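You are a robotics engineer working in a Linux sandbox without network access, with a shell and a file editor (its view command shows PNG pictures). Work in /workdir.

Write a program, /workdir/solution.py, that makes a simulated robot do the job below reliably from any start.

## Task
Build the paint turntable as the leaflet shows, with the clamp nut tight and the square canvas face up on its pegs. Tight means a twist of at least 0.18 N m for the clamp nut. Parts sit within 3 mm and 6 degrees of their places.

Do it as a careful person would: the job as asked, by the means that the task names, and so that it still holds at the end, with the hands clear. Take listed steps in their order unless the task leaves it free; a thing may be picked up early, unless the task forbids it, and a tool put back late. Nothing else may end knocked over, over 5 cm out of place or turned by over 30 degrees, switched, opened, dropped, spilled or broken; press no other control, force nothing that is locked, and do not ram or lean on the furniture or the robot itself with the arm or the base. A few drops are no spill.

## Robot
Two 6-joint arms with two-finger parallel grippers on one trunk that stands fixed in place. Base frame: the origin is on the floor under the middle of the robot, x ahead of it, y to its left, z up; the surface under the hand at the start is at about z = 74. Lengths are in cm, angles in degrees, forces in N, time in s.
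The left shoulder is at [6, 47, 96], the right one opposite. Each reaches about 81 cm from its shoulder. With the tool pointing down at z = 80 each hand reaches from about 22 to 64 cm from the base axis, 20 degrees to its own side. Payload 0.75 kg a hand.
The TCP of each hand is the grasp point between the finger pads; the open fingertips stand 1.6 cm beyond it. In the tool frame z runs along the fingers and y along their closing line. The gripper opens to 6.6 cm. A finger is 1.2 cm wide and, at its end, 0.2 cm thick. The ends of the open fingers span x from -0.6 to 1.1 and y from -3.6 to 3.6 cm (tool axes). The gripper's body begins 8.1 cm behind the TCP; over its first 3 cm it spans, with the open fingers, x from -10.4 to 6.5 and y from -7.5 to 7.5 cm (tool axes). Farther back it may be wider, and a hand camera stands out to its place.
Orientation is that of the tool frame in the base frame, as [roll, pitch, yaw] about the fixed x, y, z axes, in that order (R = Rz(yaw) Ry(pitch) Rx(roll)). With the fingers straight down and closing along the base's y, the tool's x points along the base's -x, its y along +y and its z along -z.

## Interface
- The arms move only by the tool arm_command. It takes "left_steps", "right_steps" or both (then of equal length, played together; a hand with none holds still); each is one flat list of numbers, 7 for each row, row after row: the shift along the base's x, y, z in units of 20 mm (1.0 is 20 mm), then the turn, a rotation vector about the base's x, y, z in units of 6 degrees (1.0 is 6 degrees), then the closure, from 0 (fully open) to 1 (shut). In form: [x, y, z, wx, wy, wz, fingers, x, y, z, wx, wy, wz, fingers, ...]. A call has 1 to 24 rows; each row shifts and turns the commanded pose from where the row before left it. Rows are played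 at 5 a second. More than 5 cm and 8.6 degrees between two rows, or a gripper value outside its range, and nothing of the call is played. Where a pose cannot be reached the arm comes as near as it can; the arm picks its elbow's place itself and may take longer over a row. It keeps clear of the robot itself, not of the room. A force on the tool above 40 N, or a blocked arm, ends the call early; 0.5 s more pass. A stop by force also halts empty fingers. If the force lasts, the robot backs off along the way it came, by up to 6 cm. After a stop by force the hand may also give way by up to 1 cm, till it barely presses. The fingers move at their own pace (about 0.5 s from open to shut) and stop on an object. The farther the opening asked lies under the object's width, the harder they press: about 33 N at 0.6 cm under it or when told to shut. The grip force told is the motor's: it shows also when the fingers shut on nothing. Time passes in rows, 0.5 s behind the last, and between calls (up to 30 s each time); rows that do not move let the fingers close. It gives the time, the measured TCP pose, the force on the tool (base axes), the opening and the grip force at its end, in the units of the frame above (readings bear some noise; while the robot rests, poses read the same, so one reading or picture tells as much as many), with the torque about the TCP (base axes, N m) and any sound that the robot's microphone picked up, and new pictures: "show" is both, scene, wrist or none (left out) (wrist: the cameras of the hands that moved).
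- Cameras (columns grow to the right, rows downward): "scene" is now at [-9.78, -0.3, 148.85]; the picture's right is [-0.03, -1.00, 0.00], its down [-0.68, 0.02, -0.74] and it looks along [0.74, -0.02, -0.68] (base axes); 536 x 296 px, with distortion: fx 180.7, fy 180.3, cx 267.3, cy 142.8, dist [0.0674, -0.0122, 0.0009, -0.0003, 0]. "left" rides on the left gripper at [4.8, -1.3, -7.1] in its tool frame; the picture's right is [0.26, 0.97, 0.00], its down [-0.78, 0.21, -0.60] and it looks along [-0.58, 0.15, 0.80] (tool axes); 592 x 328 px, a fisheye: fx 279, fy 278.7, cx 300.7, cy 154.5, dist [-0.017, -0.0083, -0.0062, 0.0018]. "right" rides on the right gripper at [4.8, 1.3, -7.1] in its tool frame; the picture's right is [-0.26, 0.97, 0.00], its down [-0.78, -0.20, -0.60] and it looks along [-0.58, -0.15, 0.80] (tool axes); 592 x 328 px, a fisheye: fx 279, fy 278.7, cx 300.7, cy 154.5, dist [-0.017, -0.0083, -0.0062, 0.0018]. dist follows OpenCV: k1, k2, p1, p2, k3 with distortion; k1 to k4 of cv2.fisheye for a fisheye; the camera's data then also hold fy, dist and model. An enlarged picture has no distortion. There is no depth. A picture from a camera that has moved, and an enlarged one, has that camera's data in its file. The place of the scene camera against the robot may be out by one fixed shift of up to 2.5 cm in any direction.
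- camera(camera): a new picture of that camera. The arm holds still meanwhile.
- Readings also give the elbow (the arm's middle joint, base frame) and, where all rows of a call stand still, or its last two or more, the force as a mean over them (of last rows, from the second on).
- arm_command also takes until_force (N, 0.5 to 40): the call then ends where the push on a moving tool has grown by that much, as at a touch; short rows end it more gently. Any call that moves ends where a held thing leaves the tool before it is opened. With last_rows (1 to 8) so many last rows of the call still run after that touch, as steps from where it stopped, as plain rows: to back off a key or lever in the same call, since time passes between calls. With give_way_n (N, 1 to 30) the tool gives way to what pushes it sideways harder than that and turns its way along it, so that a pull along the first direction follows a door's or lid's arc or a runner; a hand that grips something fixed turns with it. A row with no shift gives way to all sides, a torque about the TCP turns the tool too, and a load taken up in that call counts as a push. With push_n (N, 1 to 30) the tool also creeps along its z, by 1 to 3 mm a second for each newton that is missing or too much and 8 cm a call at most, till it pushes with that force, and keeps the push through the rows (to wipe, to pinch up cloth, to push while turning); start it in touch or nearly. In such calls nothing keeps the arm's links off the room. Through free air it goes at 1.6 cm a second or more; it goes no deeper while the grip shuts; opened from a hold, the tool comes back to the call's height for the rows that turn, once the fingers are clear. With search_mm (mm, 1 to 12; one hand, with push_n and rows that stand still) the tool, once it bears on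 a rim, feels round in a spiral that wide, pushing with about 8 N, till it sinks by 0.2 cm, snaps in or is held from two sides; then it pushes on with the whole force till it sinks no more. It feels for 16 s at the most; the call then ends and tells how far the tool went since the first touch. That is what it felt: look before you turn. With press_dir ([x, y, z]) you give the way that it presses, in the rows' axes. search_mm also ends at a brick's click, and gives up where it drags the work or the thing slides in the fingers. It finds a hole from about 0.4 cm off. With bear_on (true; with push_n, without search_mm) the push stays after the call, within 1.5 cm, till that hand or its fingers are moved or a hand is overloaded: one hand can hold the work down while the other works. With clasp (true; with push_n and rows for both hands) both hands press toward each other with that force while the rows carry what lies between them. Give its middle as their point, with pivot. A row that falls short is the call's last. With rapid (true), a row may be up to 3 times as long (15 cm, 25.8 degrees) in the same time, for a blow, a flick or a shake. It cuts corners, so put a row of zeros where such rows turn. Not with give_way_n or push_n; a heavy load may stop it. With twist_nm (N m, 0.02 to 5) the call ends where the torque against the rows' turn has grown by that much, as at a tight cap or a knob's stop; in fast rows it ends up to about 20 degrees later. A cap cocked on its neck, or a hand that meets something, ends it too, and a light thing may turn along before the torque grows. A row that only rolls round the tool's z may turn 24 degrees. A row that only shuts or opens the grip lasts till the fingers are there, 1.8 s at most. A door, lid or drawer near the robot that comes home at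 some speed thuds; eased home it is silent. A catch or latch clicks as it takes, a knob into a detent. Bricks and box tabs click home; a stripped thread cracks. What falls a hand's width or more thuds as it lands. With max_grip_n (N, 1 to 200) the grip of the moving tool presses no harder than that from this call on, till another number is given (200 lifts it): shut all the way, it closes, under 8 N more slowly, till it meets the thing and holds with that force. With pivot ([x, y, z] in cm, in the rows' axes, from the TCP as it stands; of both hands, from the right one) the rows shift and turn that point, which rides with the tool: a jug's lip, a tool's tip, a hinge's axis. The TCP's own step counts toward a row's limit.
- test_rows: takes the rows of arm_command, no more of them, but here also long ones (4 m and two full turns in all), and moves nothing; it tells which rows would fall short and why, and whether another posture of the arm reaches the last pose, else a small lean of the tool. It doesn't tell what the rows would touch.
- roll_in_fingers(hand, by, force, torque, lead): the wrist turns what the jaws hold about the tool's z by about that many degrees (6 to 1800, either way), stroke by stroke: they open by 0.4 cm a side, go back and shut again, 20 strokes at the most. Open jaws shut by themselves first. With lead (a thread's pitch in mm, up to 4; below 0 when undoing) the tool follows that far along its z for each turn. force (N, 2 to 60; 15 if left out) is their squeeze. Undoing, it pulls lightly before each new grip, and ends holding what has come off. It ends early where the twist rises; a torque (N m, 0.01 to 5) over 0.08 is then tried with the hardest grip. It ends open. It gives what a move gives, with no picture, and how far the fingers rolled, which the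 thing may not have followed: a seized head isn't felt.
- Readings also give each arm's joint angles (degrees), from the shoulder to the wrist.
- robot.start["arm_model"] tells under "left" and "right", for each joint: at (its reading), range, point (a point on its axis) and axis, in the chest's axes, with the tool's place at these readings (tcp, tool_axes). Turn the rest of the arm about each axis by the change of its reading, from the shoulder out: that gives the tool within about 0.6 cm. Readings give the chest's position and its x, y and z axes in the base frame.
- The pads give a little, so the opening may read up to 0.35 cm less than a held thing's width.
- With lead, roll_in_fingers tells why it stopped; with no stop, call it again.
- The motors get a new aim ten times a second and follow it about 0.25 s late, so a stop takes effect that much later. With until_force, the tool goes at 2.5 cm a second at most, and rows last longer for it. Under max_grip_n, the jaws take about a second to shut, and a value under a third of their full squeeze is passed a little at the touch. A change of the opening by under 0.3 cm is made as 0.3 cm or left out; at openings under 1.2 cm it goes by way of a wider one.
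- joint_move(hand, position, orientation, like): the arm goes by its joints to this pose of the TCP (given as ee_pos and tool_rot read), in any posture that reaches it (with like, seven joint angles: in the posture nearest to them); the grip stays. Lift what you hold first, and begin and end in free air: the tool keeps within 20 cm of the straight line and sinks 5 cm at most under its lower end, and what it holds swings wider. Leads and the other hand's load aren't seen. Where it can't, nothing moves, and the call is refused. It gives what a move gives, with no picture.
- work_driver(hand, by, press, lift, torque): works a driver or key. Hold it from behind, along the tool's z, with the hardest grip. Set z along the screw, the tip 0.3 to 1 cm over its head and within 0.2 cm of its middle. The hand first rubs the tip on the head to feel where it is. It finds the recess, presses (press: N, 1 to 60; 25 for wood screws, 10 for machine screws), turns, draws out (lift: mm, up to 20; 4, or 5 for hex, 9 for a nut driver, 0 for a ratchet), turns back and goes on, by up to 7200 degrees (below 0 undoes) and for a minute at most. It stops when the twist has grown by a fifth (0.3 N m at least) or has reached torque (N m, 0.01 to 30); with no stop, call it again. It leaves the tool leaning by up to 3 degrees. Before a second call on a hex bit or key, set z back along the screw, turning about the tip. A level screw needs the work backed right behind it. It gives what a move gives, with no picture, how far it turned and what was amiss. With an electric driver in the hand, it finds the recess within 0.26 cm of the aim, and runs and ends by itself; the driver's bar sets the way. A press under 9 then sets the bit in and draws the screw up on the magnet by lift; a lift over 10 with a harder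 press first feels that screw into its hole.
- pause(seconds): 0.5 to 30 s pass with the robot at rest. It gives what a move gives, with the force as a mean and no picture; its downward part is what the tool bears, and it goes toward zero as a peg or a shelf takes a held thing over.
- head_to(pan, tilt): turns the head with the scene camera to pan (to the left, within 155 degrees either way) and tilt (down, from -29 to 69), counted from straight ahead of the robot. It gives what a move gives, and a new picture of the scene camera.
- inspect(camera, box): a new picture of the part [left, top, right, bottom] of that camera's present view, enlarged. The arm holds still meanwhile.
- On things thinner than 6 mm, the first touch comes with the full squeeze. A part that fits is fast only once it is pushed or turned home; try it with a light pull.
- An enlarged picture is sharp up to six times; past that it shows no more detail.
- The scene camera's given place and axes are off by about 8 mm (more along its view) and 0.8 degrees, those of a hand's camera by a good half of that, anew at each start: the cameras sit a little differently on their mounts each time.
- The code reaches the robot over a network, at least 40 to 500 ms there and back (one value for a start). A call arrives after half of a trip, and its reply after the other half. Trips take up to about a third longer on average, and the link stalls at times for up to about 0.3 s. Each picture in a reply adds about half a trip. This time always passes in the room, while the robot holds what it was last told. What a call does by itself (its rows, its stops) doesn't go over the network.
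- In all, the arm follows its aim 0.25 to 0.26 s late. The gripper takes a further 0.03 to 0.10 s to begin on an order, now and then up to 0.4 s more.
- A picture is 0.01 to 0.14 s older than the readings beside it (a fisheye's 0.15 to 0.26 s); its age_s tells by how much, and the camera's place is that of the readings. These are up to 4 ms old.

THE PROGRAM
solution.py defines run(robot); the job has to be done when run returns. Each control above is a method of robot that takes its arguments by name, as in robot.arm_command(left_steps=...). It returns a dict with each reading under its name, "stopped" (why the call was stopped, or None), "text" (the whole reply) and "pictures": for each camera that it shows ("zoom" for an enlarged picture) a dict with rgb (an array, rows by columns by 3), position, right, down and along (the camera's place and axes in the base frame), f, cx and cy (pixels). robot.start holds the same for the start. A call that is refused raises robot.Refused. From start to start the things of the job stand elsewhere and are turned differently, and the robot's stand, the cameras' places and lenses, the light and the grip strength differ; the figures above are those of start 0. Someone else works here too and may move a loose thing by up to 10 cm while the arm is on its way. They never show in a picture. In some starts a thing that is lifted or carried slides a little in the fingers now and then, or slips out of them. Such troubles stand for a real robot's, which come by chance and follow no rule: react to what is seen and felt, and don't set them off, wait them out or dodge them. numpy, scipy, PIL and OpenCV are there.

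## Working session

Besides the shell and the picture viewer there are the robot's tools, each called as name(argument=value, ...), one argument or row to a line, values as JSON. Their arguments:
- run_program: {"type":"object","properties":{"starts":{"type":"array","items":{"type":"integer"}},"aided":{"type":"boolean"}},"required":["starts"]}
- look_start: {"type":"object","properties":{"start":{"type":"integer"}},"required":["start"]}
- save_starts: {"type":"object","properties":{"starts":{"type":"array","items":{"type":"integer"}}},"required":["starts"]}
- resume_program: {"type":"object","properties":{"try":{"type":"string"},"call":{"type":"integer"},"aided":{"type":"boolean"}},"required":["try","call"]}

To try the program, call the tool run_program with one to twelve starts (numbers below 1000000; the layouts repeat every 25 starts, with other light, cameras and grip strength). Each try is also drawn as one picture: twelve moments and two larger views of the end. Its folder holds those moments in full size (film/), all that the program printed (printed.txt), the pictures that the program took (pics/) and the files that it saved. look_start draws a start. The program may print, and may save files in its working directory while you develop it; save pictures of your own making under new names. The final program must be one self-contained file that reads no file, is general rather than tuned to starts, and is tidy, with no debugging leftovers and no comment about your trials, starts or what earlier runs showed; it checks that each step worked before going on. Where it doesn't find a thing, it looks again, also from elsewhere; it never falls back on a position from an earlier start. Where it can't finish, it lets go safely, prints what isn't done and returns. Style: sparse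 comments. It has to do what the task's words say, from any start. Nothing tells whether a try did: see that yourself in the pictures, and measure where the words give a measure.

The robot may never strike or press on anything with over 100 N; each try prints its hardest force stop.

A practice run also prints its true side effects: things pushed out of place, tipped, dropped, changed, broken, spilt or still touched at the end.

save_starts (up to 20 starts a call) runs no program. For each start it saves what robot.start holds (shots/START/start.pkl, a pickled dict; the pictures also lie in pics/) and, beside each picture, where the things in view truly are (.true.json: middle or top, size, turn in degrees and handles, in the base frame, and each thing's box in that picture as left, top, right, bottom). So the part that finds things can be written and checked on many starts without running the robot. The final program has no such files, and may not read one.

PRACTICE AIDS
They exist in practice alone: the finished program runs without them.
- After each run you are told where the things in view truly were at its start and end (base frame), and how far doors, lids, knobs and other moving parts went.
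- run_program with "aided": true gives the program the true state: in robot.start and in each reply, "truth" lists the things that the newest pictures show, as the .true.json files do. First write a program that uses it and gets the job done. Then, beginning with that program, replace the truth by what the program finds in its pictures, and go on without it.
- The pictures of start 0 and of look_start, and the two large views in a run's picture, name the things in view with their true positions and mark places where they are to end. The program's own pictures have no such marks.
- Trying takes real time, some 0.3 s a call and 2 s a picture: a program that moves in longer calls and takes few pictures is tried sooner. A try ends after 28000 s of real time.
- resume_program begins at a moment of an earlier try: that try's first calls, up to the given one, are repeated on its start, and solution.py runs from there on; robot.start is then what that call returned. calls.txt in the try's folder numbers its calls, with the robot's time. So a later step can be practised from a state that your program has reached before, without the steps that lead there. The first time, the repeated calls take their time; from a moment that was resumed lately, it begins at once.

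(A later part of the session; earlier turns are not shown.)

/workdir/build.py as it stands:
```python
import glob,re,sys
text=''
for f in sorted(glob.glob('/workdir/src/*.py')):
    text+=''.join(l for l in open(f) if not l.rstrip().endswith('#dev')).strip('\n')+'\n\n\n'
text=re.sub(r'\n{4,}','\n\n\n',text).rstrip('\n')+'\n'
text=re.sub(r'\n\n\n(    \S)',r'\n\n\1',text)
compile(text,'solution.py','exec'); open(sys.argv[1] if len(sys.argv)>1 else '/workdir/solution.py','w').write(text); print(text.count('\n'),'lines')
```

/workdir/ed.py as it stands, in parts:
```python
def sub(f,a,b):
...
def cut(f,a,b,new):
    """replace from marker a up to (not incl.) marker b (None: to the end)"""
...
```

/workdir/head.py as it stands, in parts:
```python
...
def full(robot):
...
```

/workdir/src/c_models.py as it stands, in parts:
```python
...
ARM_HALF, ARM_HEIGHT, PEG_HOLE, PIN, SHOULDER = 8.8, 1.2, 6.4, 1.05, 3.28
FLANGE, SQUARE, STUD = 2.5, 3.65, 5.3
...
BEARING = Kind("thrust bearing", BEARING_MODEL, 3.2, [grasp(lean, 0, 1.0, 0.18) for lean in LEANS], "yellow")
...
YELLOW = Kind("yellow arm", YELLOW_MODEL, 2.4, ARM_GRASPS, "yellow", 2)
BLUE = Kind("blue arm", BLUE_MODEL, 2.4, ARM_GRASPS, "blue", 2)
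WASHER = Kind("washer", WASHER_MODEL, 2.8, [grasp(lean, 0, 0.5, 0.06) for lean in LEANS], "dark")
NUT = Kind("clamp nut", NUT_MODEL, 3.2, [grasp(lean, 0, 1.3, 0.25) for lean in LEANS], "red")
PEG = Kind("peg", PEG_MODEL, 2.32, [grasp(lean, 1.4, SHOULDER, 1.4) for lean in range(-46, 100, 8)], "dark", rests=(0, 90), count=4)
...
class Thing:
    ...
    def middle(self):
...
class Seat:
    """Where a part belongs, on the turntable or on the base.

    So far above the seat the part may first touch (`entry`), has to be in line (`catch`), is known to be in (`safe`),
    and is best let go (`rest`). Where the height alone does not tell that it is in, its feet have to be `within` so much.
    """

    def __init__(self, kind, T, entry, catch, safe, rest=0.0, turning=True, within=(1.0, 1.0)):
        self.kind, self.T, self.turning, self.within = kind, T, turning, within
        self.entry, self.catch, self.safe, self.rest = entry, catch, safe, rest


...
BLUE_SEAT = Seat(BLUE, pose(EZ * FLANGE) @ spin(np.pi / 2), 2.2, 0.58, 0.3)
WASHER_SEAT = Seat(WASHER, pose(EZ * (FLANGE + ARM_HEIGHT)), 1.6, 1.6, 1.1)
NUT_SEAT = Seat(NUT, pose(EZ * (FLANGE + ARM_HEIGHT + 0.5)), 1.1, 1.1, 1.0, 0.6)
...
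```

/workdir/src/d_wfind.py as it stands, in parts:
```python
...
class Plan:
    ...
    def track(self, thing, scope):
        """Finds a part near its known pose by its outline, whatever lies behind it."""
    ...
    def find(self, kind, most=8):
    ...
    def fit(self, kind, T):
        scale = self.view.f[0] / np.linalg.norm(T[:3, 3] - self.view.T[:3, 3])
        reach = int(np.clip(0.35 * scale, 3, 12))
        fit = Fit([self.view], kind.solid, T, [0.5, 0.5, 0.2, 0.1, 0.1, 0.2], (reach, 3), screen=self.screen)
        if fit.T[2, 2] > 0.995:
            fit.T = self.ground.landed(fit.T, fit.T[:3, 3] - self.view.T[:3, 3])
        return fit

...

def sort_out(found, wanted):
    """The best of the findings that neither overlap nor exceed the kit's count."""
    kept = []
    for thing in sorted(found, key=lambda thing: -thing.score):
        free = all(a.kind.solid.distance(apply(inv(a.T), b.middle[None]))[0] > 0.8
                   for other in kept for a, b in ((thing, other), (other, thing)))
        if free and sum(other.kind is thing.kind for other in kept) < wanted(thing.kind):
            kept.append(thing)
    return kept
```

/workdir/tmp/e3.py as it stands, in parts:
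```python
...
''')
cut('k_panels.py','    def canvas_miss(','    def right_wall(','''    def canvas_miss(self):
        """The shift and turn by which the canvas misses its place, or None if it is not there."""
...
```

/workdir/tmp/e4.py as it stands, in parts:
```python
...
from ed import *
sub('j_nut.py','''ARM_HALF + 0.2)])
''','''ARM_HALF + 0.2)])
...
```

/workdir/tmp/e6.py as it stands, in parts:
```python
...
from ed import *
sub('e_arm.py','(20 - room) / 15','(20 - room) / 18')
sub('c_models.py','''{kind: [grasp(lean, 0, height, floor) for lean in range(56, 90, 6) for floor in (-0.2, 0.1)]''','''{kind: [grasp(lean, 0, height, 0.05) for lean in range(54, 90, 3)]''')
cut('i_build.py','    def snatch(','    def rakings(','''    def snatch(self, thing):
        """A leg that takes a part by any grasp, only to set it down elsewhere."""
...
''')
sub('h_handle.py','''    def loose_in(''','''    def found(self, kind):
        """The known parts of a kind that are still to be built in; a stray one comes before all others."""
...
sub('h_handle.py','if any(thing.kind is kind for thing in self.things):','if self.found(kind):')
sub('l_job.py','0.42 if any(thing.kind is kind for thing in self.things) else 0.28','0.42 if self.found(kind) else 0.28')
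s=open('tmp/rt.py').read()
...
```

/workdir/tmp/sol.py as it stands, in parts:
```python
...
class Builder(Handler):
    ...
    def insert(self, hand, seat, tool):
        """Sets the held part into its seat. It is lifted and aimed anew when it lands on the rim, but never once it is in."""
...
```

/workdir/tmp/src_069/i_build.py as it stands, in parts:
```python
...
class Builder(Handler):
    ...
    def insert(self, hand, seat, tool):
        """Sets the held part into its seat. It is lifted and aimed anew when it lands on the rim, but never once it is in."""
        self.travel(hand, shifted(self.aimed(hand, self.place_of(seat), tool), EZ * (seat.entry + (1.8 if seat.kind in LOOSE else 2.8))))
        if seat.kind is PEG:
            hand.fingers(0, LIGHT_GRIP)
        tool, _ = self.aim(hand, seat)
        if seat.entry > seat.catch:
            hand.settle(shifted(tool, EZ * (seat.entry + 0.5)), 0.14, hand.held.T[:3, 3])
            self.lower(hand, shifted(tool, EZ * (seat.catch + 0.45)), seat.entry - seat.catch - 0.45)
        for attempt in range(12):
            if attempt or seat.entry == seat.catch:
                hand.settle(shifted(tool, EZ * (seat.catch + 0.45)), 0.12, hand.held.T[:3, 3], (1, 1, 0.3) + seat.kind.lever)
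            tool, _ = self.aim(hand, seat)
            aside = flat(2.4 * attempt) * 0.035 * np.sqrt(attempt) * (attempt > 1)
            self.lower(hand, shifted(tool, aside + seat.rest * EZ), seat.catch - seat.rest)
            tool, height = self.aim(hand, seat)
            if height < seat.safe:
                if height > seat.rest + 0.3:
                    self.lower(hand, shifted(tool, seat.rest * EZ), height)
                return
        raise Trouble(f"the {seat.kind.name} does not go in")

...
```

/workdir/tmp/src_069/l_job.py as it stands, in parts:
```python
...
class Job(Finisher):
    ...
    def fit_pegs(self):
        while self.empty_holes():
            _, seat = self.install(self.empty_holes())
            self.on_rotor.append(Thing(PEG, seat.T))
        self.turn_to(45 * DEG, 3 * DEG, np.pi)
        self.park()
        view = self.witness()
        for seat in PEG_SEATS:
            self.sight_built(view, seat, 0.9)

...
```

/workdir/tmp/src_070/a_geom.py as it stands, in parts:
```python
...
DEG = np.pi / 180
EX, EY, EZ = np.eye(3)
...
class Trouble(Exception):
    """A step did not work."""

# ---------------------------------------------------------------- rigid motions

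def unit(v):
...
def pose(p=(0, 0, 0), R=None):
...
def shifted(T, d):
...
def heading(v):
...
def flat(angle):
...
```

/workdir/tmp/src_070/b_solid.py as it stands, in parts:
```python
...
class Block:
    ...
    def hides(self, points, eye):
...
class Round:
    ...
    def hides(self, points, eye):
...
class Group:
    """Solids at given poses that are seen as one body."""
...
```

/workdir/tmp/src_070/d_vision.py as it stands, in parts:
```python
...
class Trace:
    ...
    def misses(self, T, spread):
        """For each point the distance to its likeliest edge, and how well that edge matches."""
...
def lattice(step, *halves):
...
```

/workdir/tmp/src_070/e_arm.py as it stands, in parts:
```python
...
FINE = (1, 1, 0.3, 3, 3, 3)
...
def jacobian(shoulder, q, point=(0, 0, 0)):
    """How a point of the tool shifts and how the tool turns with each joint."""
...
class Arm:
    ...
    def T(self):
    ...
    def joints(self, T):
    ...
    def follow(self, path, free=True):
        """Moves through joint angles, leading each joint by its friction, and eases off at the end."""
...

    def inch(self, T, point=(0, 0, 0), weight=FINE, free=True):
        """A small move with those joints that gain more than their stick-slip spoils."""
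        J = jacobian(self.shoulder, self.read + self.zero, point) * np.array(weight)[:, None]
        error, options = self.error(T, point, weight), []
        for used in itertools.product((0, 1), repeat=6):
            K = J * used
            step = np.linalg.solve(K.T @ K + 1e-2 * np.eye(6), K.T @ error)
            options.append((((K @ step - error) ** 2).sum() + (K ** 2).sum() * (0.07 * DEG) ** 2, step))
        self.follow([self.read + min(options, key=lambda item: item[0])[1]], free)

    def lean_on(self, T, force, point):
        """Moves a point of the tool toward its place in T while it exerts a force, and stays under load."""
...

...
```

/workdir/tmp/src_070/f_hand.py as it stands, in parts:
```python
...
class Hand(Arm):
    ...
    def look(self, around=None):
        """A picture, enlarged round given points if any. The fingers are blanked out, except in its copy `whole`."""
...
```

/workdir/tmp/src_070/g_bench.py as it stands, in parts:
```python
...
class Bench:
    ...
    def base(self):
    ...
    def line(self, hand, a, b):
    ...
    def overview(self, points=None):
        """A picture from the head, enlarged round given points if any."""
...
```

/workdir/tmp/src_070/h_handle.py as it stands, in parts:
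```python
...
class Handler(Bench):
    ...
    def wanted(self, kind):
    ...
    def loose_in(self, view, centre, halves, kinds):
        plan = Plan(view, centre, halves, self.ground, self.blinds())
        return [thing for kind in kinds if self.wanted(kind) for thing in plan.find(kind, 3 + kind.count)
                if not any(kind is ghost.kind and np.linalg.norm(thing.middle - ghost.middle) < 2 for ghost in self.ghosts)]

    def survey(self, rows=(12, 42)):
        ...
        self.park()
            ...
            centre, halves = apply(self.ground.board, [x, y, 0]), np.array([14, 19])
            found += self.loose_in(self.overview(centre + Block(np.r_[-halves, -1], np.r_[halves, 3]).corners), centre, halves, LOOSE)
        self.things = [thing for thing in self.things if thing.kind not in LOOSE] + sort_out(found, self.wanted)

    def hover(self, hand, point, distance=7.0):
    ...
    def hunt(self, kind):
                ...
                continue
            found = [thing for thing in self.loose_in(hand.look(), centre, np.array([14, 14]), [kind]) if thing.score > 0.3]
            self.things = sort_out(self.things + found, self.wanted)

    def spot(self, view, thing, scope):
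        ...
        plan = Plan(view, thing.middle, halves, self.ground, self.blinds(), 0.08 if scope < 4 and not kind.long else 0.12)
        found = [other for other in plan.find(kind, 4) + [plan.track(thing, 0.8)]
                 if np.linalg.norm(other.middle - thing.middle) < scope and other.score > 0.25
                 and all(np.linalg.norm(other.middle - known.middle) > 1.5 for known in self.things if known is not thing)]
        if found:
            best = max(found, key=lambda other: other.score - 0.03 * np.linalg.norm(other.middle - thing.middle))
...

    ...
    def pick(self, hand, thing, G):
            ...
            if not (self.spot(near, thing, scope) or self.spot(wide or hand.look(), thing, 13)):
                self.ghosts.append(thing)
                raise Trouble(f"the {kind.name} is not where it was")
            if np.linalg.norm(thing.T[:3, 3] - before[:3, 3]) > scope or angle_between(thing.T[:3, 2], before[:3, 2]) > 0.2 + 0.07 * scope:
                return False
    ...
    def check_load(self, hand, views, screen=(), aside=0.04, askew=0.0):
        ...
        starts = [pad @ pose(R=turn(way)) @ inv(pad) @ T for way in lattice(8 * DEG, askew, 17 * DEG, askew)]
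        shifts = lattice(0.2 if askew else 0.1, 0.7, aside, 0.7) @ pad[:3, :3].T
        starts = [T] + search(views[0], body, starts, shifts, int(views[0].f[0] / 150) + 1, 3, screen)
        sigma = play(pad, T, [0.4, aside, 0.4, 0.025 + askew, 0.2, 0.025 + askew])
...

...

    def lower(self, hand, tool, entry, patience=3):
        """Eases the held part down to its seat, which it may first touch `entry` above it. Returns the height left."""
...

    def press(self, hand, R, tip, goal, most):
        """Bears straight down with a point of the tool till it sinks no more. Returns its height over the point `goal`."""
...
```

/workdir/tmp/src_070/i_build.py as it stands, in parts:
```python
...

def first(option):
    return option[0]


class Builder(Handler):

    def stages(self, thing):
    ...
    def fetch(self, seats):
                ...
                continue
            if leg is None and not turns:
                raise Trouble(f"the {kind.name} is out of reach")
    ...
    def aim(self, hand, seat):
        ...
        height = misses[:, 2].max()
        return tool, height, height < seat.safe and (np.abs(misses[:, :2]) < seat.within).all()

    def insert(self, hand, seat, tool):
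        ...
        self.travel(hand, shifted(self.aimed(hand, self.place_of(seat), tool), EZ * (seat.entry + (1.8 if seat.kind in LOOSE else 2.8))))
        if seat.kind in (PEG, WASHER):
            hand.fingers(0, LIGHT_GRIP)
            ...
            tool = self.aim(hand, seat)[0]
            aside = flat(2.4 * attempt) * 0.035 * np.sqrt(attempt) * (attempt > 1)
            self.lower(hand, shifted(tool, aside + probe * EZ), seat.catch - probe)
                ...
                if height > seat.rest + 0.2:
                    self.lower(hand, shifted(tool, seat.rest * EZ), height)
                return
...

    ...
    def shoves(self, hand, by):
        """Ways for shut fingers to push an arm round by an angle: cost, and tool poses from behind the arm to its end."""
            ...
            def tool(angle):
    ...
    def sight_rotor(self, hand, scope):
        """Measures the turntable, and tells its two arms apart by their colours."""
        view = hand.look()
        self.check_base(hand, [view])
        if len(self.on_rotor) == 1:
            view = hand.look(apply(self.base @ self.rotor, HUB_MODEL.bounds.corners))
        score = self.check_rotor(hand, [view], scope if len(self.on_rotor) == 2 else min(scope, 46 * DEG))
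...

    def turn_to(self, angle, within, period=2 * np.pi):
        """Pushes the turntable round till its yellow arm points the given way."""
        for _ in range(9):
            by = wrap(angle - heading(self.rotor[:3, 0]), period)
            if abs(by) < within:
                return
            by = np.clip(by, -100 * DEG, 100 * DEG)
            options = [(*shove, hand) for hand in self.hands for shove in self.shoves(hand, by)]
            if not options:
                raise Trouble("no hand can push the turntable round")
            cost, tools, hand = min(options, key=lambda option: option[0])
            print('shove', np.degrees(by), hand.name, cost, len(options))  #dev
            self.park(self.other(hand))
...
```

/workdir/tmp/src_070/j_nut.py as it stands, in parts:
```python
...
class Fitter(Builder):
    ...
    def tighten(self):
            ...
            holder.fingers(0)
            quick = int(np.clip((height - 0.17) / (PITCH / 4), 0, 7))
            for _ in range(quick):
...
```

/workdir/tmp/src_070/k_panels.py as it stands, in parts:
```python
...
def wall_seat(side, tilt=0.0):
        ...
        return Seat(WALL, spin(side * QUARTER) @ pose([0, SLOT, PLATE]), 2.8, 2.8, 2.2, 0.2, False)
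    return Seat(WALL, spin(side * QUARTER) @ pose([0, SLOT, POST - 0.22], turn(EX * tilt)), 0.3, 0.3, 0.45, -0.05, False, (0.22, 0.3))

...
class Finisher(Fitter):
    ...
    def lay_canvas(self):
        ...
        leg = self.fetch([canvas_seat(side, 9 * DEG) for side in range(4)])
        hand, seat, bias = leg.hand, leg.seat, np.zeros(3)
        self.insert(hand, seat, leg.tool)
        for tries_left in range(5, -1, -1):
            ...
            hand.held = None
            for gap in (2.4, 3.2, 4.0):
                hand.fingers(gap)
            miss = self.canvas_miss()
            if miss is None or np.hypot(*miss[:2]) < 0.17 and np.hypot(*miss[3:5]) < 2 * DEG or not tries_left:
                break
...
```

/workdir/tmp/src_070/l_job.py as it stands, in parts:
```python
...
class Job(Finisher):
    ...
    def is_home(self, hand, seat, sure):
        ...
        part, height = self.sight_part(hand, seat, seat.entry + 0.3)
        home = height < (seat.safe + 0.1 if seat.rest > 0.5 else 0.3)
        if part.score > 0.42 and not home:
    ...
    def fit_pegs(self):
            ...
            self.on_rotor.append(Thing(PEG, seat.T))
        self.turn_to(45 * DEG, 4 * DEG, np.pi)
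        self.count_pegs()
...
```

```bash
cd /workdir && python - <<'E'
from ed import *
cut('e_arm.py','    def inch(self','    def lean_on','''    def inch(self, T, point=(0, 0, 0), weight=FINE, free=True, sinking=False):
        """A small move with those joints that gain more than their stick-slip spoils."""
        J = jacobian(self.shoulder, self.read + self.zero, point) * np.array(weight)[:, None]
        scatter = np.array([0.08, 0.1 * (not sinking), 0.14, 0.12, 0.12, 0.12]) * DEG
        error, options = self.error(T, point, weight), []
        for used in list(itertools.product((0, 1), repeat=6))[1:]:
            K = J * used
            step = np.linalg.solve(K.T @ K + 1e-2 * np.eye(6), K.T @ error)
            options.append((((K @ step - error) ** 2).sum() + ((K * scatter) ** 2).sum(), step))
        self.follow([self.read + min(options, key=first)[1]], free)

''')
sub('i_build.py','''def first(option):
    return option[0]


''','')
sub('a_geom.py','''# ---------------------------------------------------------------- rigid motions
''','''def first(option):
    return option[0]


# ---------------------------------------------------------------- rigid motions
''')
cut('h_handle.py','    def lower(self','    def press(self','''    def lower(self, hand, tool, entry):
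        """Eases the held part down to a tool pose, which it may first touch `entry` above it.

        The shoulder alone makes the step into touch, since the other joints would jerk the part aside.
        """
        point, kind = hand.held.T[:3, 3], hand.held.kind
        arc = jacobian(hand.shoulder, hand.joints(tool), point)[:3, 1]

        def at(height):
            return shifted(tool, EZ * min(height, entry) + arc / arc[2] * max(height - entry, 0))

        stuck, waited, lowest = 0, 0, np.inf
        while True:
            height = -hand.error(tool, point, 1)[2]
            miss = np.linalg.norm(hand.error(at(height), point, (1, 1, 0, 0, 0, kind.lever[2] - 3)))
            if entry + 0.05 < height < entry + 0.5 and miss > (0.09 if kind.long else 0.06) and waited < 8:
                waited += 1
                hand.inch(at(max(height, entry + 0.2)), point, (1, 1, 0.3) + kind.lever)
                continue
            stuck, lowest = (0, height) if height < lowest - 0.08 else (stuck + 1, lowest)
            if height < 0.1 or stuck >= 3 + 3 * (height > entry + 0.15):
                return
            step, free = (0.3 if height > entry - 0.6 else 0.4) + 0.05 * stuck, height > entry + 0.4
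            if entry - 0.1 < height < entry + 0.5:
                hand.follow([hand.read - np.eye(6)[1] * step / arc[2]], free)
            else:
                hand.inch(at(max(height - step, -0.15)), point, (1, 1, 1) + kind.lever, free, True)

''')
sub('c_models.py','''    So far above the seat the part may first touch (`entry`), has to be in line (`catch`), is known to be in (`safe`),
    and is best let go (`rest`). Where the height alone does not tell that it is in, its feet have to be `within` so much.
    """

    def __init__(self, kind, T, entry, catch, safe, rest=0.0, turning=True, within=(1.0, 1.0)):
        self.kind, self.T, self.turning, self.within = kind, T, turning, within''','''    So far above the seat the part may first touch (`entry`), has to be in line (`catch`), is known to be in (`safe`),
    and is best let go (`rest`). It also finds its way in from anywhere in the box `mouth`.
    """

    def __init__(self, kind, T, entry, catch, safe, rest=0.0, turning=True, mouth=(0, 0, 0)):
        self.kind, self.T, self.turning, self.mouth = kind, T, turning, mouth''')
sub('c_models.py','pose(EZ * (FLANGE + ARM_HEIGHT)), 1.6, 1.6, 1.1)','pose(EZ * (FLANGE + ARM_HEIGHT)), 1.6, 1.6, 1.25, 1.05, mouth=(0.1, 0.1, 1.6))')
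sub('k_panels.py','0.3, 0.3, 0.45, -0.05, False, (0.22, 0.3))','0.3, 0.3, -1, -0.05, False, (0.22, 0.3, 0.45))')
sub('i_build.py','return tool, height, height < seat.safe and (np.abs(misses[:, :2]) < seat.within).all()','return tool, height, height < seat.safe and np.abs(misses[:, :2]).max() < 1 or (np.abs(misses) < seat.mouth).all()')
sub('i_build.py','if seat.kind in (PEG, WASHER):','if seat.kind is PEG:')
sub('i_build.py','aside = flat(2.4 * attempt) * 0.035 * np.sqrt(attempt) * (attempt > 1)','aside = flat(2.4 * attempt) * 0.025 * np.sqrt(max(attempt - 2, 0))')
sub('i_build.py','self.lower(hand, shifted(tool, seat.rest * EZ), height)','self.lower(hand, shifted(tool, seat.rest * EZ), np.inf)')
sub('l_job.py','home = height < (seat.safe + 0.1 if seat.rest > 0.5 else 0.3)','home = height < (seat.safe + 0.1 if seat.kind in (BEARING, NUT) else 0.3)')
sub('j_nut.py','(height - 0.17)','(height - 0.14)')
# turning
sub('i_build.py','''            by = np.clip(by, -100 * DEG, 100 * DEG)
            options = [(*shove, hand) for hand in self.hands for shove in self.shoves(hand, by)]
            if not options:
                raise Trouble("no hand can push the turntable round")
            cost, tools, hand = min(options, key=lambda option: option[0])
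''','''            for most in np.array([100, 70, 45, 25]) * DEG:
                by = np.clip(by, -most, most)
                options = [(*shove, hand) for hand in self.hands for shove in self.shoves(hand, by - np.sign(by) * DEG)]
                if options:
                    break
            else:
                raise Trouble("no hand can push the turntable round")
            cost, tools, hand = min(options, key=first)
''')
sub('i_build.py','        for _ in range(9):\n            by = wrap','        for _ in range(12):\n            by = wrap')
sub('i_build.py','''            if leg is None and not turns:''','''            if leg is None and not (turns and np.linalg.norm(self.found(kind)[0].middle - self.base[:3, 3]) < 16):''')
sub('l_job.py','self.turn_to(45 * DEG, 4 * DEG, np.pi)','self.turn_to(45 * DEG, 3 * DEG, np.pi)')
# ghosts and look-alikes
sub('i_build.py','''            self.ghosts.append(thing)
            raise Trouble(f"the {kind.name} is not where it was")
        if np.linalg.norm(thing.middle - before) > 2:''','''            raise Trouble(f"the {kind.name} is not where it was")
        if np.linalg.norm(thing.middle - before) > 2:''')
sub('h_handle.py','                self.ghosts.append(thing)\n','                self.ghosts += [thing] * (not kind.long)\n')
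sub('h_handle.py','''        return [thing for kind in kinds if self.wanted(kind) for thing in plan.find(kind, 3 + kind.count)
                if not any(kind is ghost.kind and np.linalg.norm(thing.middle - ghost.middle) < 2 for ghost in self.ghosts)]
''','''        found = [thing for kind in kinds if self.wanted(kind) for thing in plan.find(kind, 3 + kind.count)
                 if not any(kind is ghost.kind and np.linalg.norm(thing.middle - ghost.middle) < 2 for ghost in self.ghosts)]
        known = found + [thing for thing in self.things if thing.kind not in kinds]
        return [thing for thing in found if not mistaken(thing, [other for other in known if other.score > thing.score], view)]
''')
sub('h_handle.py','''        found = [other for other in plan.find(kind, 4) + [plan.track(thing, 0.8)]
                 if np.linalg.norm(other.middle - thing.middle) < scope and other.score > 0.25
                 and all(np.linalg.norm(other.middle - known.middle) > 1.5 for known in self.things if known is not thing)]
''','''        rest = [known for known in self.things if known is not thing]
        found = [other for other in plan.find(kind, 4) + [plan.track(thing, 0.8)]
                 if np.linalg.norm(other.middle - thing.middle) < scope + 1.5 * kind.long and other.score > 0.25
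                 and not mistaken(other, rest, view) and all(np.linalg.norm(other.middle - known.middle) > 1.5 for known in rest)]
''')
sub('d_wfind.py','''def sort_out(''','''def mistaken(thing, others, view):
    """Whether a weak finding is only another part of a like colour, seen along the same line."""
    alike = ("dark", "metal") if thing.kind.colour in ("dark", "metal") else (thing.kind.colour,)
    return thing.score < 0.6 and any(Group([(a.kind.solid, a.T)]).hides(b.middle[None], view.T[:3, 3])[0]
                                     for other in others if other.kind.colour in alike for a, b in ((thing, other), (other, thing)))


def sort_out(''')
sub('d_wfind.py','''        if fit.T[2, 2] > 0.995:''','''        if fit.T[2, 2] > 0.995 and not (kind.long and np.linalg.norm(T[:3, 3] - self.view.T[:3, 3]) < 30):''')
sub('h_handle.py','''        shifts = lattice(0.2 if askew else 0.1, 0.7, aside, 0.7) @ pad[:3, :3].T
''','''        slide = 1.3 if kind in (YELLOW, BLUE) else 0.7
        shifts = lattice(0.2 if askew else 0.1, slide, aside, slide) @ pad[:3, :3].T
''')
# canvas
sub('k_panels.py','''        hand, seat, bias = leg.hand, leg.seat, np.zeros(3)
''','''        hand, seat, bias = leg.hand, leg.seat, 0.15 * flat(heading(leg.tool[:3, 2]))
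''')
sub('k_panels.py','for gap in (2.4, 3.2, 4.0):','for gap in (2.6, 3.6, 4.8, 6.0):')
sub('k_panels.py','np.hypot(*miss[:2]) < 0.17 and','np.hypot(*miss[:2]) < 0.16 and')
E
sed -n 20,80p src/b_solid.py; sed -n 146,169p src/b_solid.py
```

```text
    return np.c_[apply(T, edges[:, :3]), edges[:, 3:] @ T[:3, :3].T]


def slab(start, way, lo, hi):
    way = np.where(np.abs(way) < 1e-9, 1e-9, way)
    a, b = (lo - start) / way, (hi - start) / way
    return np.minimum(a, b), np.maximum(a, b)


class Block:
    def __init__(self, a, b):
        self.lo, self.hi = np.minimum(a, b).astype(float), np.maximum(a, b).astype(float)
        self.corners = np.array(list(itertools.product(*zip(self.lo, self.hi))))

    def edges(self, eye, step):
        return np.vstack([segment(self.corners[i], self.corners[i | k], step)
                          for i in range(8) for k in (1, 2, 4) if not i & k])

    def hides(self, points, eye):
        near, far = slab(points, eye - points, self.lo + 0.01, self.hi - 0.01)
        return np.maximum(near.max(1), 0) < np.minimum(far.min(1), 1)

    def distance(self, points):
        d = np.maximum(self.lo - points, points - self.hi)
        return np.linalg.norm(np.maximum(d, 0), axis=1) + np.minimum(d.max(1), 0)


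class Round:
    """An upright cylinder or cone, which can be seen through where it has a bore."""

    def __init__(self, z0, z1, radius, top_radius=None, bore=0.0, chamfer=0.0):
        self.z, self.r, self.bore, self.chamfer = (z0, z1), (radius, top_radius or radius), bore, chamfer
        self.corners = np.vstack([circle(EZ * z, r, 0.5)[:, :3] for z, r in zip(self.z, self.r)])

    def edges(self, eye, step):
        out = [circle(EZ * z, r, step) for z, r in zip(self.z, self.r)]
        here = self.r[0] + (self.r[1] - self.r[0]) * (eye[2] - self.z[0]) / (self.z[1] - self.z[0])
        if abs(here) < np.hypot(*eye[:2]):
            for side in (-1, 1):
                out_way = flat(heading(eye) + side * np.arccos(here / np.hypot(*eye[:2])))
                out.append(segment(*[out_way * r + EZ * z for z, r in zip(self.z, self.r)], step))
        return np.vstack(out)

    def hides(self, points, eye):
        way = eye - points
        a = np.maximum((way[:, :2] ** 2).sum(1), 1e-9)
        b = (way[:, :2] * points[:, :2]).sum(1)
        disc = b * b - a * ((points[:, :2] ** 2).sum(1) - (min(self.r) - 0.01) ** 2)
        root = np.sqrt(np.maximum(disc, 0))
        near, far = slab(points[:, 2], way[:, 2], self.z[0] + 0.01, self.z[1] - 0.01)
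        near, far = np.maximum(np.maximum(near, (-b - root) / a), 0), np.minimum(np.minimum(far, (root - b) / a), 1)
        if not self.bore:
            return near < far
        widest = np.maximum(*[np.linalg.norm(points[:, :2] + way[:, :2] * t[:, None], axis=1) for t in (near, far)])
        return (near < far) & (widest > self.bore + self.chamfer)

    def distance(self, points):
        d = np.c_[np.hypot(points[:, 0], points[:, 1]) - max(self.r),
                  np.maximum(self.z[0] - points[:, 2], points[:, 2] - self.z[1])]
        return np.linalg.norm(np.maximum(d, 0), axis=1) + np.minimum(d.max(1), 0)

class Group:
    """Solids at given poses that are seen as one body."""

    def __init__(self, members):
        self.members = members

    def edges(self, eye):
        out = []
        for i, (solid, T) in enumerate(self.members):
            found = moved(T, solid.edges(apply(inv(T), eye)))
            out.append(found[~Group(self.members[:i] + self.members[i + 1:]).hides(found[:, :3], eye)])
        return np.vstack(out)

    def hides(self, points, eye):
        hidden = np.zeros(len(points), bool)
        for solid, T in self.members:
            back = inv(T)
            hidden |= solid.hides(apply(back, points), apply(back, eye))
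        return hidden

    def distance(self, points):
        return np.min([solid.distance(apply(inv(T), points)) for solid, T in self.members], axis=0)
```

```bash
cd /workdir && python - <<'E'
from ed import *
sub('h_handle.py','''        found = [thing for kind in kinds if self.wanted(kind) for thing in plan.find(kind, 3 + kind.count)
                 if not any(kind is ghost.kind and np.linalg.norm(thing.middle - ghost.middle) < 2 for ghost in self.ghosts)]
        known = found + [thing for thing in self.things if thing.kind not in kinds]
        return [thing for thing in found if not mistaken(thing, [other for other in known if other.score > thing.score], view)]
''','''        return [thing for kind in kinds if self.wanted(kind) for thing in plan.find(kind, 3 + kind.count)
                if not any(kind is ghost.kind and np.linalg.norm(thing.middle - ghost.middle) < 2 for ghost in self.ghosts)]
''')
sub('h_handle.py','''            found += self.loose_in(self.overview(centre + Block(np.r_[-halves, -1], np.r_[halves, 3]).corners), centre, halves, LOOSE)
        self.things = [thing for thing in self.things if thing.kind not in LOOSE] + sort_out(found, self.wanted)
''','''            view = self.overview(centre + Block(np.r_[-halves, -1], np.r_[halves, 3]).corners)
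            found += self.loose_in(view, centre, halves, LOOSE)
        self.things = [thing for thing in self.things if thing.kind not in LOOSE] + sort_out(found, self.wanted, view)
''')
sub('h_handle.py','''            found = [thing for thing in self.loose_in(hand.look(), centre, np.array([14, 14]), [kind]) if thing.score > 0.3]
            self.things = sort_out(self.things + found, self.wanted)
''','''            view = hand.look()
            self.things += sort_out([thing for thing in self.loose_in(view, centre, np.array([14, 14]), [kind])
                                     if thing.score > 0.3 and not mistaken(thing, self.things, view)], self.wanted, view)
''')
sub('h_handle.py','< scope + 1.5 * kind.long and','< max(scope, 4.5 * kind.long) and')
sub('d_wfind.py','def sort_out(found, wanted):','def sort_out(found, wanted, view):')
sub('d_wfind.py','if free and sum(','if free and not mistaken(thing, kept, view) and sum(')
E
ls tmp/*.pkl runs/019_start*/survey.pkl 2>/dev/null | head -20; cat tmp/det.py | head -50
```

```text
runs/019_start1/survey.pkl
runs/019_start11/survey.pkl
runs/019_start16/survey.pkl
runs/019_start19/survey.pkl
runs/019_start3/survey.pkl
runs/019_start7/survey.pkl
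tmp/bobs.pkl
tmp/bobs2.pkl
tmp/bobs3.pkl
tmp/err0.pkl
tmp/err1.pkl
tmp/err3.pkl
tmp/err4.pkl
tmp/fobs.pkl
tmp/gripper.pkl
tmp/leafT.pkl
tmp/sv1.pkl
tmp/sv11.pkl
tmp/sv16.pkl
tmp/sv19.pkl
import sys,time; sys.path.insert(0,'/workdir'); sys.path.insert(0,'/workdir/tmp')
from obst import *
ims=[]
for s in (3,7,11,16,19,1):
    V,B,tr=load(s); v=V[2]; g=Ground(B); t=time.time()
    P=Plan(v,apply(B,[1,27,0]),np.array([24,28]),g,Group([(PLATFORM_MODEL,pose())]+[(POST_MODEL,B@spin(k*np.pi/2)) for k in range(4)])); found=sum([P.find(k) for k in LOOSE],[]); kept=sort_out(found)
    im=draw(v,None,None,1.5); print(s,round(time.time()-t,1),len(kept))
    for th in kept:
        t=min(tr,key=lambda t:np.linalg.norm(t['centre']-th.middle)); draw(v,th.kind.solid,th.T,1.5,im=im)
        if th.score<0.4 or np.linalg.norm(t['centre']-th.middle)>.5 or abs(angle_between(th.T[:3,2],EZ)/DEG-t['tilt'])>10: print('   %s %.2f d=%.1f tilt %d/%d'%(th.kind.name,th.score,np.linalg.norm(t['centre']-th.middle),angle_between(th.T[:3,2],EZ)/DEG,t['tilt']),'' if th.kind.name.split()[-1] in t['name'] else 'WRONG',end=';')
    print('\n   others',[(th.kind.name[-6:],round(float(th.score),2)) for th in found if th not in kept and th.score>.3])
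    ims.append(im)
mont(ims,'tmp/m.png',2,1)
```

```bash
cd /workdir && cat > tools/names.py <<'E'
import symtable,builtins,sys,re,ast
src=open(sys.argv[1]).read(); top=symtable.symtable(src,'s','exec')
defined={s.get_name() for s in top.get_symbols() if s.is_assigned() or s.is_imported() or s.is_namespace()}|set(dir(builtins)); used=set()
def walk(t):
    for s in t.get_symbols():
        if s.is_referenced() and (s.is_global() or t is top):
            used.add(s.get_name())
            if s.get_name() not in defined: print('undefined',s.get_name(),'in',t.get_name())
        if t.get_type()=='function' and s.is_local() and not s.is_referenced() and not s.is_parameter() and s.get_name()!='_' and not any(s.get_name() in c.get_frees() for c in t.get_children() if c.get_type()=='function'): print('unused local',s.get_name(),'in',t.get_name())
    for c in t.get_children(): walk(c)
walk(top); print('unused globals',sorted(defined-used-set(dir(builtins))))
tree=ast.parse(src); attrs={n.attr for n in ast.walk(tree) if isinstance(n,ast.Attribute) and isinstance(n.ctx,ast.Load)}
print('unused methods',[f.name for c in ast.walk(tree) if isinstance(c,ast.ClassDef) for f in c.body if isinstance(f,ast.FunctionDef) and f.name not in attrs and f.name[0]!='_'])
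print('unused attrs',{n.attr for n in ast.walk(tree) if isinstance(n,ast.Attribute) and isinstance(n.ctx,ast.Store)}-attrs)
print('longest line',max(map(len,src.split('\n'))))
E
python build.py tmp/sol.py && python tools/names.py tmp/sol.py; cat > runner.py <<'E'
import sys; sys.path.insert(0,'/workdir')
from head import *
def run(robot): full(robot)
E
cp runner.py solution.py; rm -rf tmp/src_072; cp -r src tmp/src_072; df -h /workdir | tail -1
```

```text
2396 lines
unused local out_way in edges
unused local side in post_model
unused local way in post_model
unused local headings in __init__
unused local now in slopes
unused local slopes in find
unused local blade in shape
unused local points in room
unused local places in travel
unused local eye in sight_station
unused local board in misses
unused local zeros in misses
unused local plan in loose_in
unused local rest in spot
unused local slant in snatch
unused local cost in rake
unused local arm in shoves
unused local tool in shoves
unused local cost in turn_to
unused local part in sight_part
unused local views in count_pegs
unused local views in review
unused globals ['POST_MODEL', 'filled', 'grasp', 'height', 'run']
unused methods []
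unused attrs {'grip_force'}
longest line 144
/dev/vda        252G  7.5G   74G  10% /
```

run_program(
  starts=[3,5,12,13,15,17],
  aided=true,
)

```text
start 3: the program ran to its end; ended at 711 s after 375 calls; force stops 0; side effects: none; picture: runs/072_start3/film.png
truly, at the start (base frame, cm): thrust bearing middle [35.3, 16.0, 75.4], turned -90.0 degrees; turntable hub middle [23.9, 36.0, 77.5], turned -177.0 degrees; turntable arm middle [43.0, 21.5, 75.5], turned 108.0 degrees; turntable arm middle [54.5, 32.8, 75.5], turned -115.0 degrees; thick washer middle [23.0, 12.8, 74.8], turned -106.0 degrees; canvas peg middle [42.7, 34.5, 77.0], turned -121.0 degrees; canvas peg middle [28.5, 16.5, 77.0], turned 93.0 degrees; canvas peg middle [36.4, 29.8, 77.0], turned 82.0 degrees; canvas peg middle [39.7, 43.4, 75.1], turned 169.0 degrees; square canvas middle [40.8, -41.6, 82.5], turned -90.0 degrees; splash wall middle [40.8, -21.9, 80.4], turned 0.0 degrees; splash wall middle [40.8, -26.4, 80.4], turned 0.0 degrees; splash wall middle [40.8, -30.9, 80.4], turned 0.0 degrees; splash wall middle [40.8, -35.4, 80.4], turned 0.0 degrees; clamp nut middle [54.8, 18.9, 75.5], turned 147.0 degrees; turntable base middle [40.8, -4.0, 77.2], turned -90.0 degrees
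truly, at the end (base frame, cm): thrust bearing middle [35.3, 16.0, 75.4], turned -90.0 degrees; turntable hub middle [23.9, 36.0, 77.5], turned -177.0 degrees; turntable arm middle [43.0, 21.5, 75.5], turned 108.0 degrees; turntable arm middle [54.5, 32.8, 75.5], turned -115.0 degrees; thick washer middle [23.0, 12.8, 74.8], turned -106.0 degrees; canvas peg middle [42.7, 34.5, 77.0], turned -121.0 degrees; canvas peg middle [28.5, 16.5, 77.0], turned 93.0 degrees; canvas peg middle [36.4, 29.8, 77.0], turned 82.0 degrees; canvas peg middle [39.7, 43.4, 75.1], turned 169.0 degrees; square canvas middle [40.8, -41.6, 82.5], turned -90.0 degrees; splash wall middle [40.8, -21.9, 80.4], turned 0.0 degrees; splash wall middle [40.8, -26.4, 80.4], turned 0.0 degrees; splash wall middle [40.8, -30.9, 80.4], turned 0.0 degrees; splash wall middle [40.8, -35.4, 80.4], turned 0.0 degrees; clamp nut middle [54.8, 18.9, 75.5], turned 147.0 degrees
Setback: the right arm was stopped: stopped in row 19 (right hand): the arm was blocked (upper arm on somethin
Setback: the right arm was stopped: stopped in row 3 (right hand): the arm was blocked; the commanded pose is 
Setback: the right arm was stopped: stopped in row 19 (right hand): the arm was blocked (upper arm on somethin
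Setback: the right arm was stopped: stopped in row 17 (right hand): the arm was blocked (upper arm on somethin
Setback: the right arm was stopped: stopped in row 17 (right hand): the arm was blocked (upper arm on somethin
Setback: the right arm was stopped: stopped in row 19 (right hand): the arm was blocked (upper arm on somethin
Setback: the right arm was stopped: stopped in row 17 (right hand): the arm was blocked (upper arm on somethin
Not done: the thrust bearing is not pressed home; the hub is not fitted; the yellow arm is not fitted; the blu
calls 375 clock 710.6 real 621 cpu 136 mem 509

start 5: the program ran to its end; ended at 1559 s after 944 calls; force stops 0; side effects: none; picture: runs/072_start5/film.png
truly, at the start (base frame, cm): thrust bearing middle [50.8, 33.1, 75.4], turned 131.0 degrees; turntable hub middle [58.6, 34.9, 77.5], turned 32.0 degrees; turntable arm middle [59.8, 21.0, 75.5], turned -90.0 degrees; turntable arm middle [69.1, 26.0, 75.5], turned 97.0 degrees; thick washer middle [53.2, 27.0, 75.1], turned -167.0 degrees; canvas peg middle [47.2, 23.1, 77.0], turned 114.0 degrees; canvas peg middle [43.1, 35.7, 76.2], turned 29.0 degrees; canvas peg middle [38.1, 7.9, 76.1], turned 26.0 degrees; canvas peg middle [52.3, 20.3, 77.0], turned 11.0 degrees; square canvas middle [55.8, -46.5, 82.5], turned -90.0 degrees; splash wall middle [55.8, -26.8, 80.4], turned 0.0 degrees; splash wall middle [55.8, -31.3, 80.4], turned 0.0 degrees; splash wall middle [55.8, -35.8, 80.4], turned 0.0 degrees; splash wall middle [55.8, -40.3, 80.4], turned 0.0 degrees; clamp nut middle [39.5, 25.1, 75.5], turned 146.0 degrees; turntable base middle [55.8, -9.0, 77.2], turned -90.0 degrees
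truly, at the end (base frame, cm): thrust bearing middle [55.8, -9.0, 77.2], turned 18.0 degrees; turntable hub middle [55.8, -9.0, 80.3], turned -136.0 degrees; turntable arm middle [55.8, -9.0, 80.8], turned -132.0 degrees; turntable arm middle [55.8, -9.0, 80.8], turned -43.0 degrees; thick washer middle [55.8, -8.9, 81.6], turned -11.0 degrees; canvas peg middle [60.4, -13.3, 82.4], turned -13.0 degrees; canvas peg middle [60.0, -4.2, 82.4], turned 124.0 degrees; canvas peg middle [51.2, -4.6, 82.4], turned -177.0 degrees; canvas peg middle [51.6, -13.8, 82.4], turned 54.0 degrees; square canvas middle [55.6, -9.0, 84.4], turned -178.0 degrees; splash wall middle [55.9, 3.9, 81.6], turned 0.0 degrees; splash wall middle [55.7, -31.2, 80.4], turned 0.0 degrees; splash wall middle [55.8, -21.7, 81.6], turned 0.0 degrees; splash wall middle [68.5, -8.9, 81.6], turned 90.0 degrees; clamp nut middle [55.8, -9.0, 82.5], turned -85.0 degrees
Setback: the right arm was stopped: stopped in row 4 (right hand): the held thing left the tool; the commanded
Setback: the wall is not to be found
Setback: the wall is not to be found
Setback: the wall is not to be found
Setback: the wall is not to be found
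Setback: the wall is not to be found
Setback: the wall is not to be found
Not done: the near wall is not in.
calls 944 clock 1558.5 real 2390 cpu 191 mem 769

start 12: the program ran to its end; ended at 1204 s after 689 calls; force stops 0; side effects: none; picture: runs/072_start12/film.png
truly, at the start (base frame, cm): thrust bearing middle [36.6, 21.8, 75.4], turned 165.0 degrees; turntable hub middle [49.0, 24.9, 77.5], turned -62.0 degrees; turntable arm middle [54.8, 26.0, 75.5], turned -90.0 degrees; turntable arm middle [61.1, 27.4, 75.5], turned 76.0 degrees; thick washer middle [34.1, 13.8, 75.1], turned 101.0 degrees; canvas peg middle [42.1, 39.3, 76.0], turned -52.0 degrees; canvas peg middle [68.5, 24.8, 76.2], turned -95.0 degrees; canvas peg middle [53.5, 37.8, 77.0], turned -91.0 degrees; canvas peg middle [35.7, 28.2, 76.0], turned 119.0 degrees; square canvas middle [50.8, -41.6, 82.5], turned -90.0 degrees; splash wall middle [50.8, -21.9, 80.4], turned 0.0 degrees; splash wall middle [50.8, -26.4, 80.4], turned 0.0 degrees; splash wall middle [50.8, -30.9, 80.4], turned 0.0 degrees; splash wall middle [50.8, -35.4, 80.4], turned 0.0 degrees; clamp nut middle [48.4, 38.7, 75.5], turned 75.0 degrees; turntable base middle [50.8, -4.0, 77.2], turned -90.0 degrees
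truly, at the end (base frame, cm): thrust bearing middle [50.8, -4.1, 77.2], turned -151.0 degrees; turntable hub middle [50.8, -4.1, 80.3], turned -134.0 degrees; turntable arm middle [50.8, -4.0, 80.8], turned -134.0 degrees; turntable arm middle [50.8, -4.0, 80.8], turned -43.0 degrees; thick washer middle [50.8, -4.0, 81.6], turned -30.0 degrees; canvas peg middle [55.5, -8.3, 82.4], turned 46.0 degrees; canvas peg middle [55.2, 0.6, 82.4], turned 161.0 degrees; canvas peg middle [46.4, -8.6, 82.4], turned 61.0 degrees; canvas peg middle [46.0, 0.3, 82.5], turned 71.0 degrees; square canvas middle [52.9, -41.6, 82.5], turned -90.0 degrees; splash wall middle [50.8, -21.8, 80.4], turned 0.0 degrees; splash wall middle [50.8, -26.3, 80.4], turned 0.0 degrees; splash wall middle [50.8, -30.8, 80.4], turned 0.0 degrees; splash wall middle [50.8, -35.3, 80.4], turned 0.0 degrees; clamp nut middle [50.8, -4.1, 82.5], turned -116.0 degrees
Setback: the left arm was stopped: stopped in row 3 (left hand): the held thing left the tool; the commanded p
Setback: the right arm was stopped: stopped in row 6 (right hand): the held thing left the tool; the commanded
Setback: the canvas is not to be found
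Setback: the canvas is not to be found
Setback: the canvas is not to be found
Setback: the canvas is not to be found
Setback: the canvas is not to be found
Not done: the canvas is not on its pegs; the far wall is not in; the right wall is not in; the left wall is no
calls 689 clock 1204.2 real 1850 cpu 147 mem 674

start 13: the program ran to its end; ended at 1835 s after 1030 calls; force stops 0; side effects: none; picture: runs/072_start13/film.png
truly, at the start (base frame, cm): thrust bearing middle [42.4, 14.9, 75.4], turned 85.0 degrees; turntable hub middle [43.5, 32.9, 77.5], turned 174.0 degrees; turntable arm middle [68.1, 26.6, 75.4], turned -96.0 degrees; turntable arm middle [49.5, 26.0, 75.5], turned -3.0 degrees; thick washer middle [48.9, 15.6, 75.1], turned 87.0 degrees; canvas peg middle [41.1, 40.9, 76.1], turned -93.0 degrees; canvas peg middle [50.0, 31.1, 77.0], turned 105.0 degrees; canvas peg middle [34.3, 15.0, 77.0], turned 53.0 degrees; canvas peg middle [58.7, 39.8, 77.0], turned 10.0 degrees; square canvas middle [50.8, -41.6, 82.5], turned -90.0 degrees; splash wall middle [50.8, -21.9, 80.4], turned 0.0 degrees; splash wall middle [50.8, -26.4, 80.4], turned 0.0 degrees; splash wall middle [50.8, -30.9, 80.4], turned 0.0 degrees; splash wall middle [50.8, -35.4, 80.4], turned 0.0 degrees; clamp nut middle [46.8, 39.1, 75.5], turned -37.0 degrees; turntable base middle [50.8, -4.0, 77.2], turned -90.0 degrees
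truly, at the end (base frame, cm): thrust bearing middle [50.8, -4.1, 77.2], turned 58.0 degrees; turntable hub middle [50.8, -4.1, 80.3], turned -47.0 degrees; turntable arm middle [50.8, -4.1, 80.8], turned 47.0 degrees; turntable arm middle [50.8, -4.1, 80.8], turned -43.0 degrees; thick washer middle [50.8, -4.1, 81.6], turned 95.0 degrees; canvas peg middle [46.4, -8.7, 82.4], turned 14.0 degrees; canvas peg middle [55.2, 0.6, 82.4], turned -59.0 degrees; canvas peg middle [46.2, 0.3, 82.4], turned 28.0 degrees; square canvas middle [50.6, -4.1, 84.4], turned -178.0 degrees; splash wall middle [38.1, -4.0, 81.6], turned 90.0 degrees; splash wall middle [50.7, 8.9, 81.6], turned 0.0 degrees; splash wall middle [50.9, -17.0, 81.6], turned 0.0 degrees; splash wall middle [63.7, -4.1, 81.6], turned 90.0 degrees; clamp nut middle [50.8, -4.1, 82.5], turned 44.0 degrees
Setback: the left arm cannot reach that far
Setback: the left arm cannot reach that far
The turntable is built.
calls 1030 clock 1834.4 real 2887 cpu 228 mem 763

start 15: the program ran to its end; ended at 1452 s after 767 calls; force stops 0; side effects: none; picture: runs/072_start15/film.png
truly, at the start (base frame, cm): thrust bearing middle [49.7, 35.9, 75.1], turned 119.0 degrees; turntable hub middle [42.7, 11.0, 77.5], turned -156.0 degrees; turntable arm middle [63.1, 17.5, 75.4], turned -81.0 degrees; turntable arm middle [57.2, 23.4, 75.5], turned 92.0 degrees; thick washer middle [48.0, 17.2, 75.1], turned 176.0 degrees; canvas peg middle [29.8, 33.4, 77.0], turned -124.0 degrees; canvas peg middle [44.6, 34.0, 77.0], turned 70.0 degrees; canvas peg middle [30.4, 29.1, 77.0], turned -62.0 degrees; canvas peg middle [35.1, 34.1, 77.0], turned 95.0 degrees; square canvas middle [45.8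, -46.6, 82.5], turned -90.0 degrees; splash wall middle [45.8, -26.9, 80.4], turned 0.0 degrees; splash wall middle [45.8, -31.4, 80.4], turned 0.0 degrees; splash wall middle [45.8, -35.9, 80.4], turned 0.0 degrees; splash wall middle [45.8, -40.4, 80.4], turned 0.0 degrees; clamp nut middle [28.3, 12.3, 75.4], turned -137.0 degrees; turntable base middle [45.8, -9.0, 77.2], turned -90.0 degrees
truly, at the end (base frame, cm): thrust bearing middle [45.8, -9.0, 77.2], turned -75.0 degrees; turntable hub middle [45.8, -9.0, 80.3], turned 131.0 degrees; turntable arm middle [45.8, -9.0, 80.8], turned -135.0 degrees; turntable arm middle [45.8, -9.0, 80.8], turned -46.0 degrees; thick washer middle [45.8, -9.0, 81.6], turned -27.0 degrees; canvas peg middle [41.3, -13.6, 82.4], turned 175.0 degrees; canvas peg middle [50.2, -13.6, 82.4], turned 163.0 degrees; canvas peg middle [41.3, -4.5, 82.4], turned 165.0 degrees; canvas peg middle [50.2, -4.5, 82.4], turned 22.0 degrees; square canvas middle [45.5, -9.1, 84.4], turned 180.0 degrees; splash wall middle [33.1, -9.0, 81.6], turned 90.0 degrees; splash wall middle [45.7, 3.8, 81.6], turned 0.0 degrees; splash wall middle [45.8, -21.8, 81.6], turned 0.0 degrees; splash wall middle [58.7, -9.0, 81.6], turned 90.0 degrees; clamp nut middle [45.8, -9.0, 82.5], turned -170.0 degrees
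The turntable is built.
calls 767 clock 1451.5 real 2233 cpu 181 mem 659

start 17: the program ran to its end; ended at 1666 s after 941 calls; force stops 0; side effects: none; picture: runs/072_start17/film.png
truly, at the start (base frame, cm): thrust bearing middle [55.8, 29.0, 75.4], turned -133.0 degrees; turntable hub middle [43.7, 22.1, 77.5], turned 67.0 degrees; turntable arm middle [49.8, 21.0, 75.5], turned -90.0 degrees; turntable arm middle [63.9, 9.0, 75.1], turned -92.0 degrees; thick washer middle [58.9, 15.5, 75.1], turned 82.0 degrees; canvas peg middle [48.8, 8.9, 77.0], turned 112.0 degrees; canvas peg middle [50.6, 34.1, 77.0], turned -116.0 degrees; canvas peg middle [32.7, 44.1, 75.1], turned 171.0 degrees; canvas peg middle [28.0, 16.1, 76.1], turned 1.0 degrees; square canvas middle [45.8, -46.5, 82.5], turned -90.0 degrees; splash wall middle [45.8, -26.8, 80.4], turned 0.0 degrees; splash wall middle [45.8, -31.3, 80.4], turned 0.0 degrees; splash wall middle [45.8, -35.8, 80.4], turned 0.0 degrees; splash wall middle [45.8, -40.3, 80.4], turned 0.0 degrees; clamp nut middle [43.2, 28.9, 75.5], turned 26.0 degrees; turntable base middle [45.8, -9.0, 77.2], turned -90.0 degrees
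truly, at the end (base frame, cm): turntable hub middle [45.8, -9.0, 80.3], turned 41.0 degrees; turntable arm middle [45.8, -9.0, 80.8], turned -135.0 degrees; turntable arm middle [45.8, -9.0, 80.8], turned 135.0 degrees; canvas peg middle [50.3, -13.5, 82.4], turned -37.0 degrees; canvas peg middle [41.2, -4.5, 82.4], turned -100.0 degrees; canvas peg middle [50.2, -4.5, 82.4], turned 78.0 degrees; canvas peg middle [41.3, -13.6, 82.4], turned 149.0 degrees; square canvas middle [45.5, -9.0, 84.4], turned -180.0 degrees; splash wall middle [33.1, -9.0, 81.6], turned 90.0 degrees; splash wall middle [45.7, 3.8, 81.6], turned 0.0 degrees; splash wall middle [45.8, -21.8, 81.6], turned 0.0 degrees; splash wall middle [58.7, -9.1, 81.6], turned 90.0 degrees; clamp nut middle [45.8, -9.0, 82.5], turned -119.0 degrees
The turntable is built.
calls 941 clock 1665.8 real 2773 cpu 209 mem 751
```

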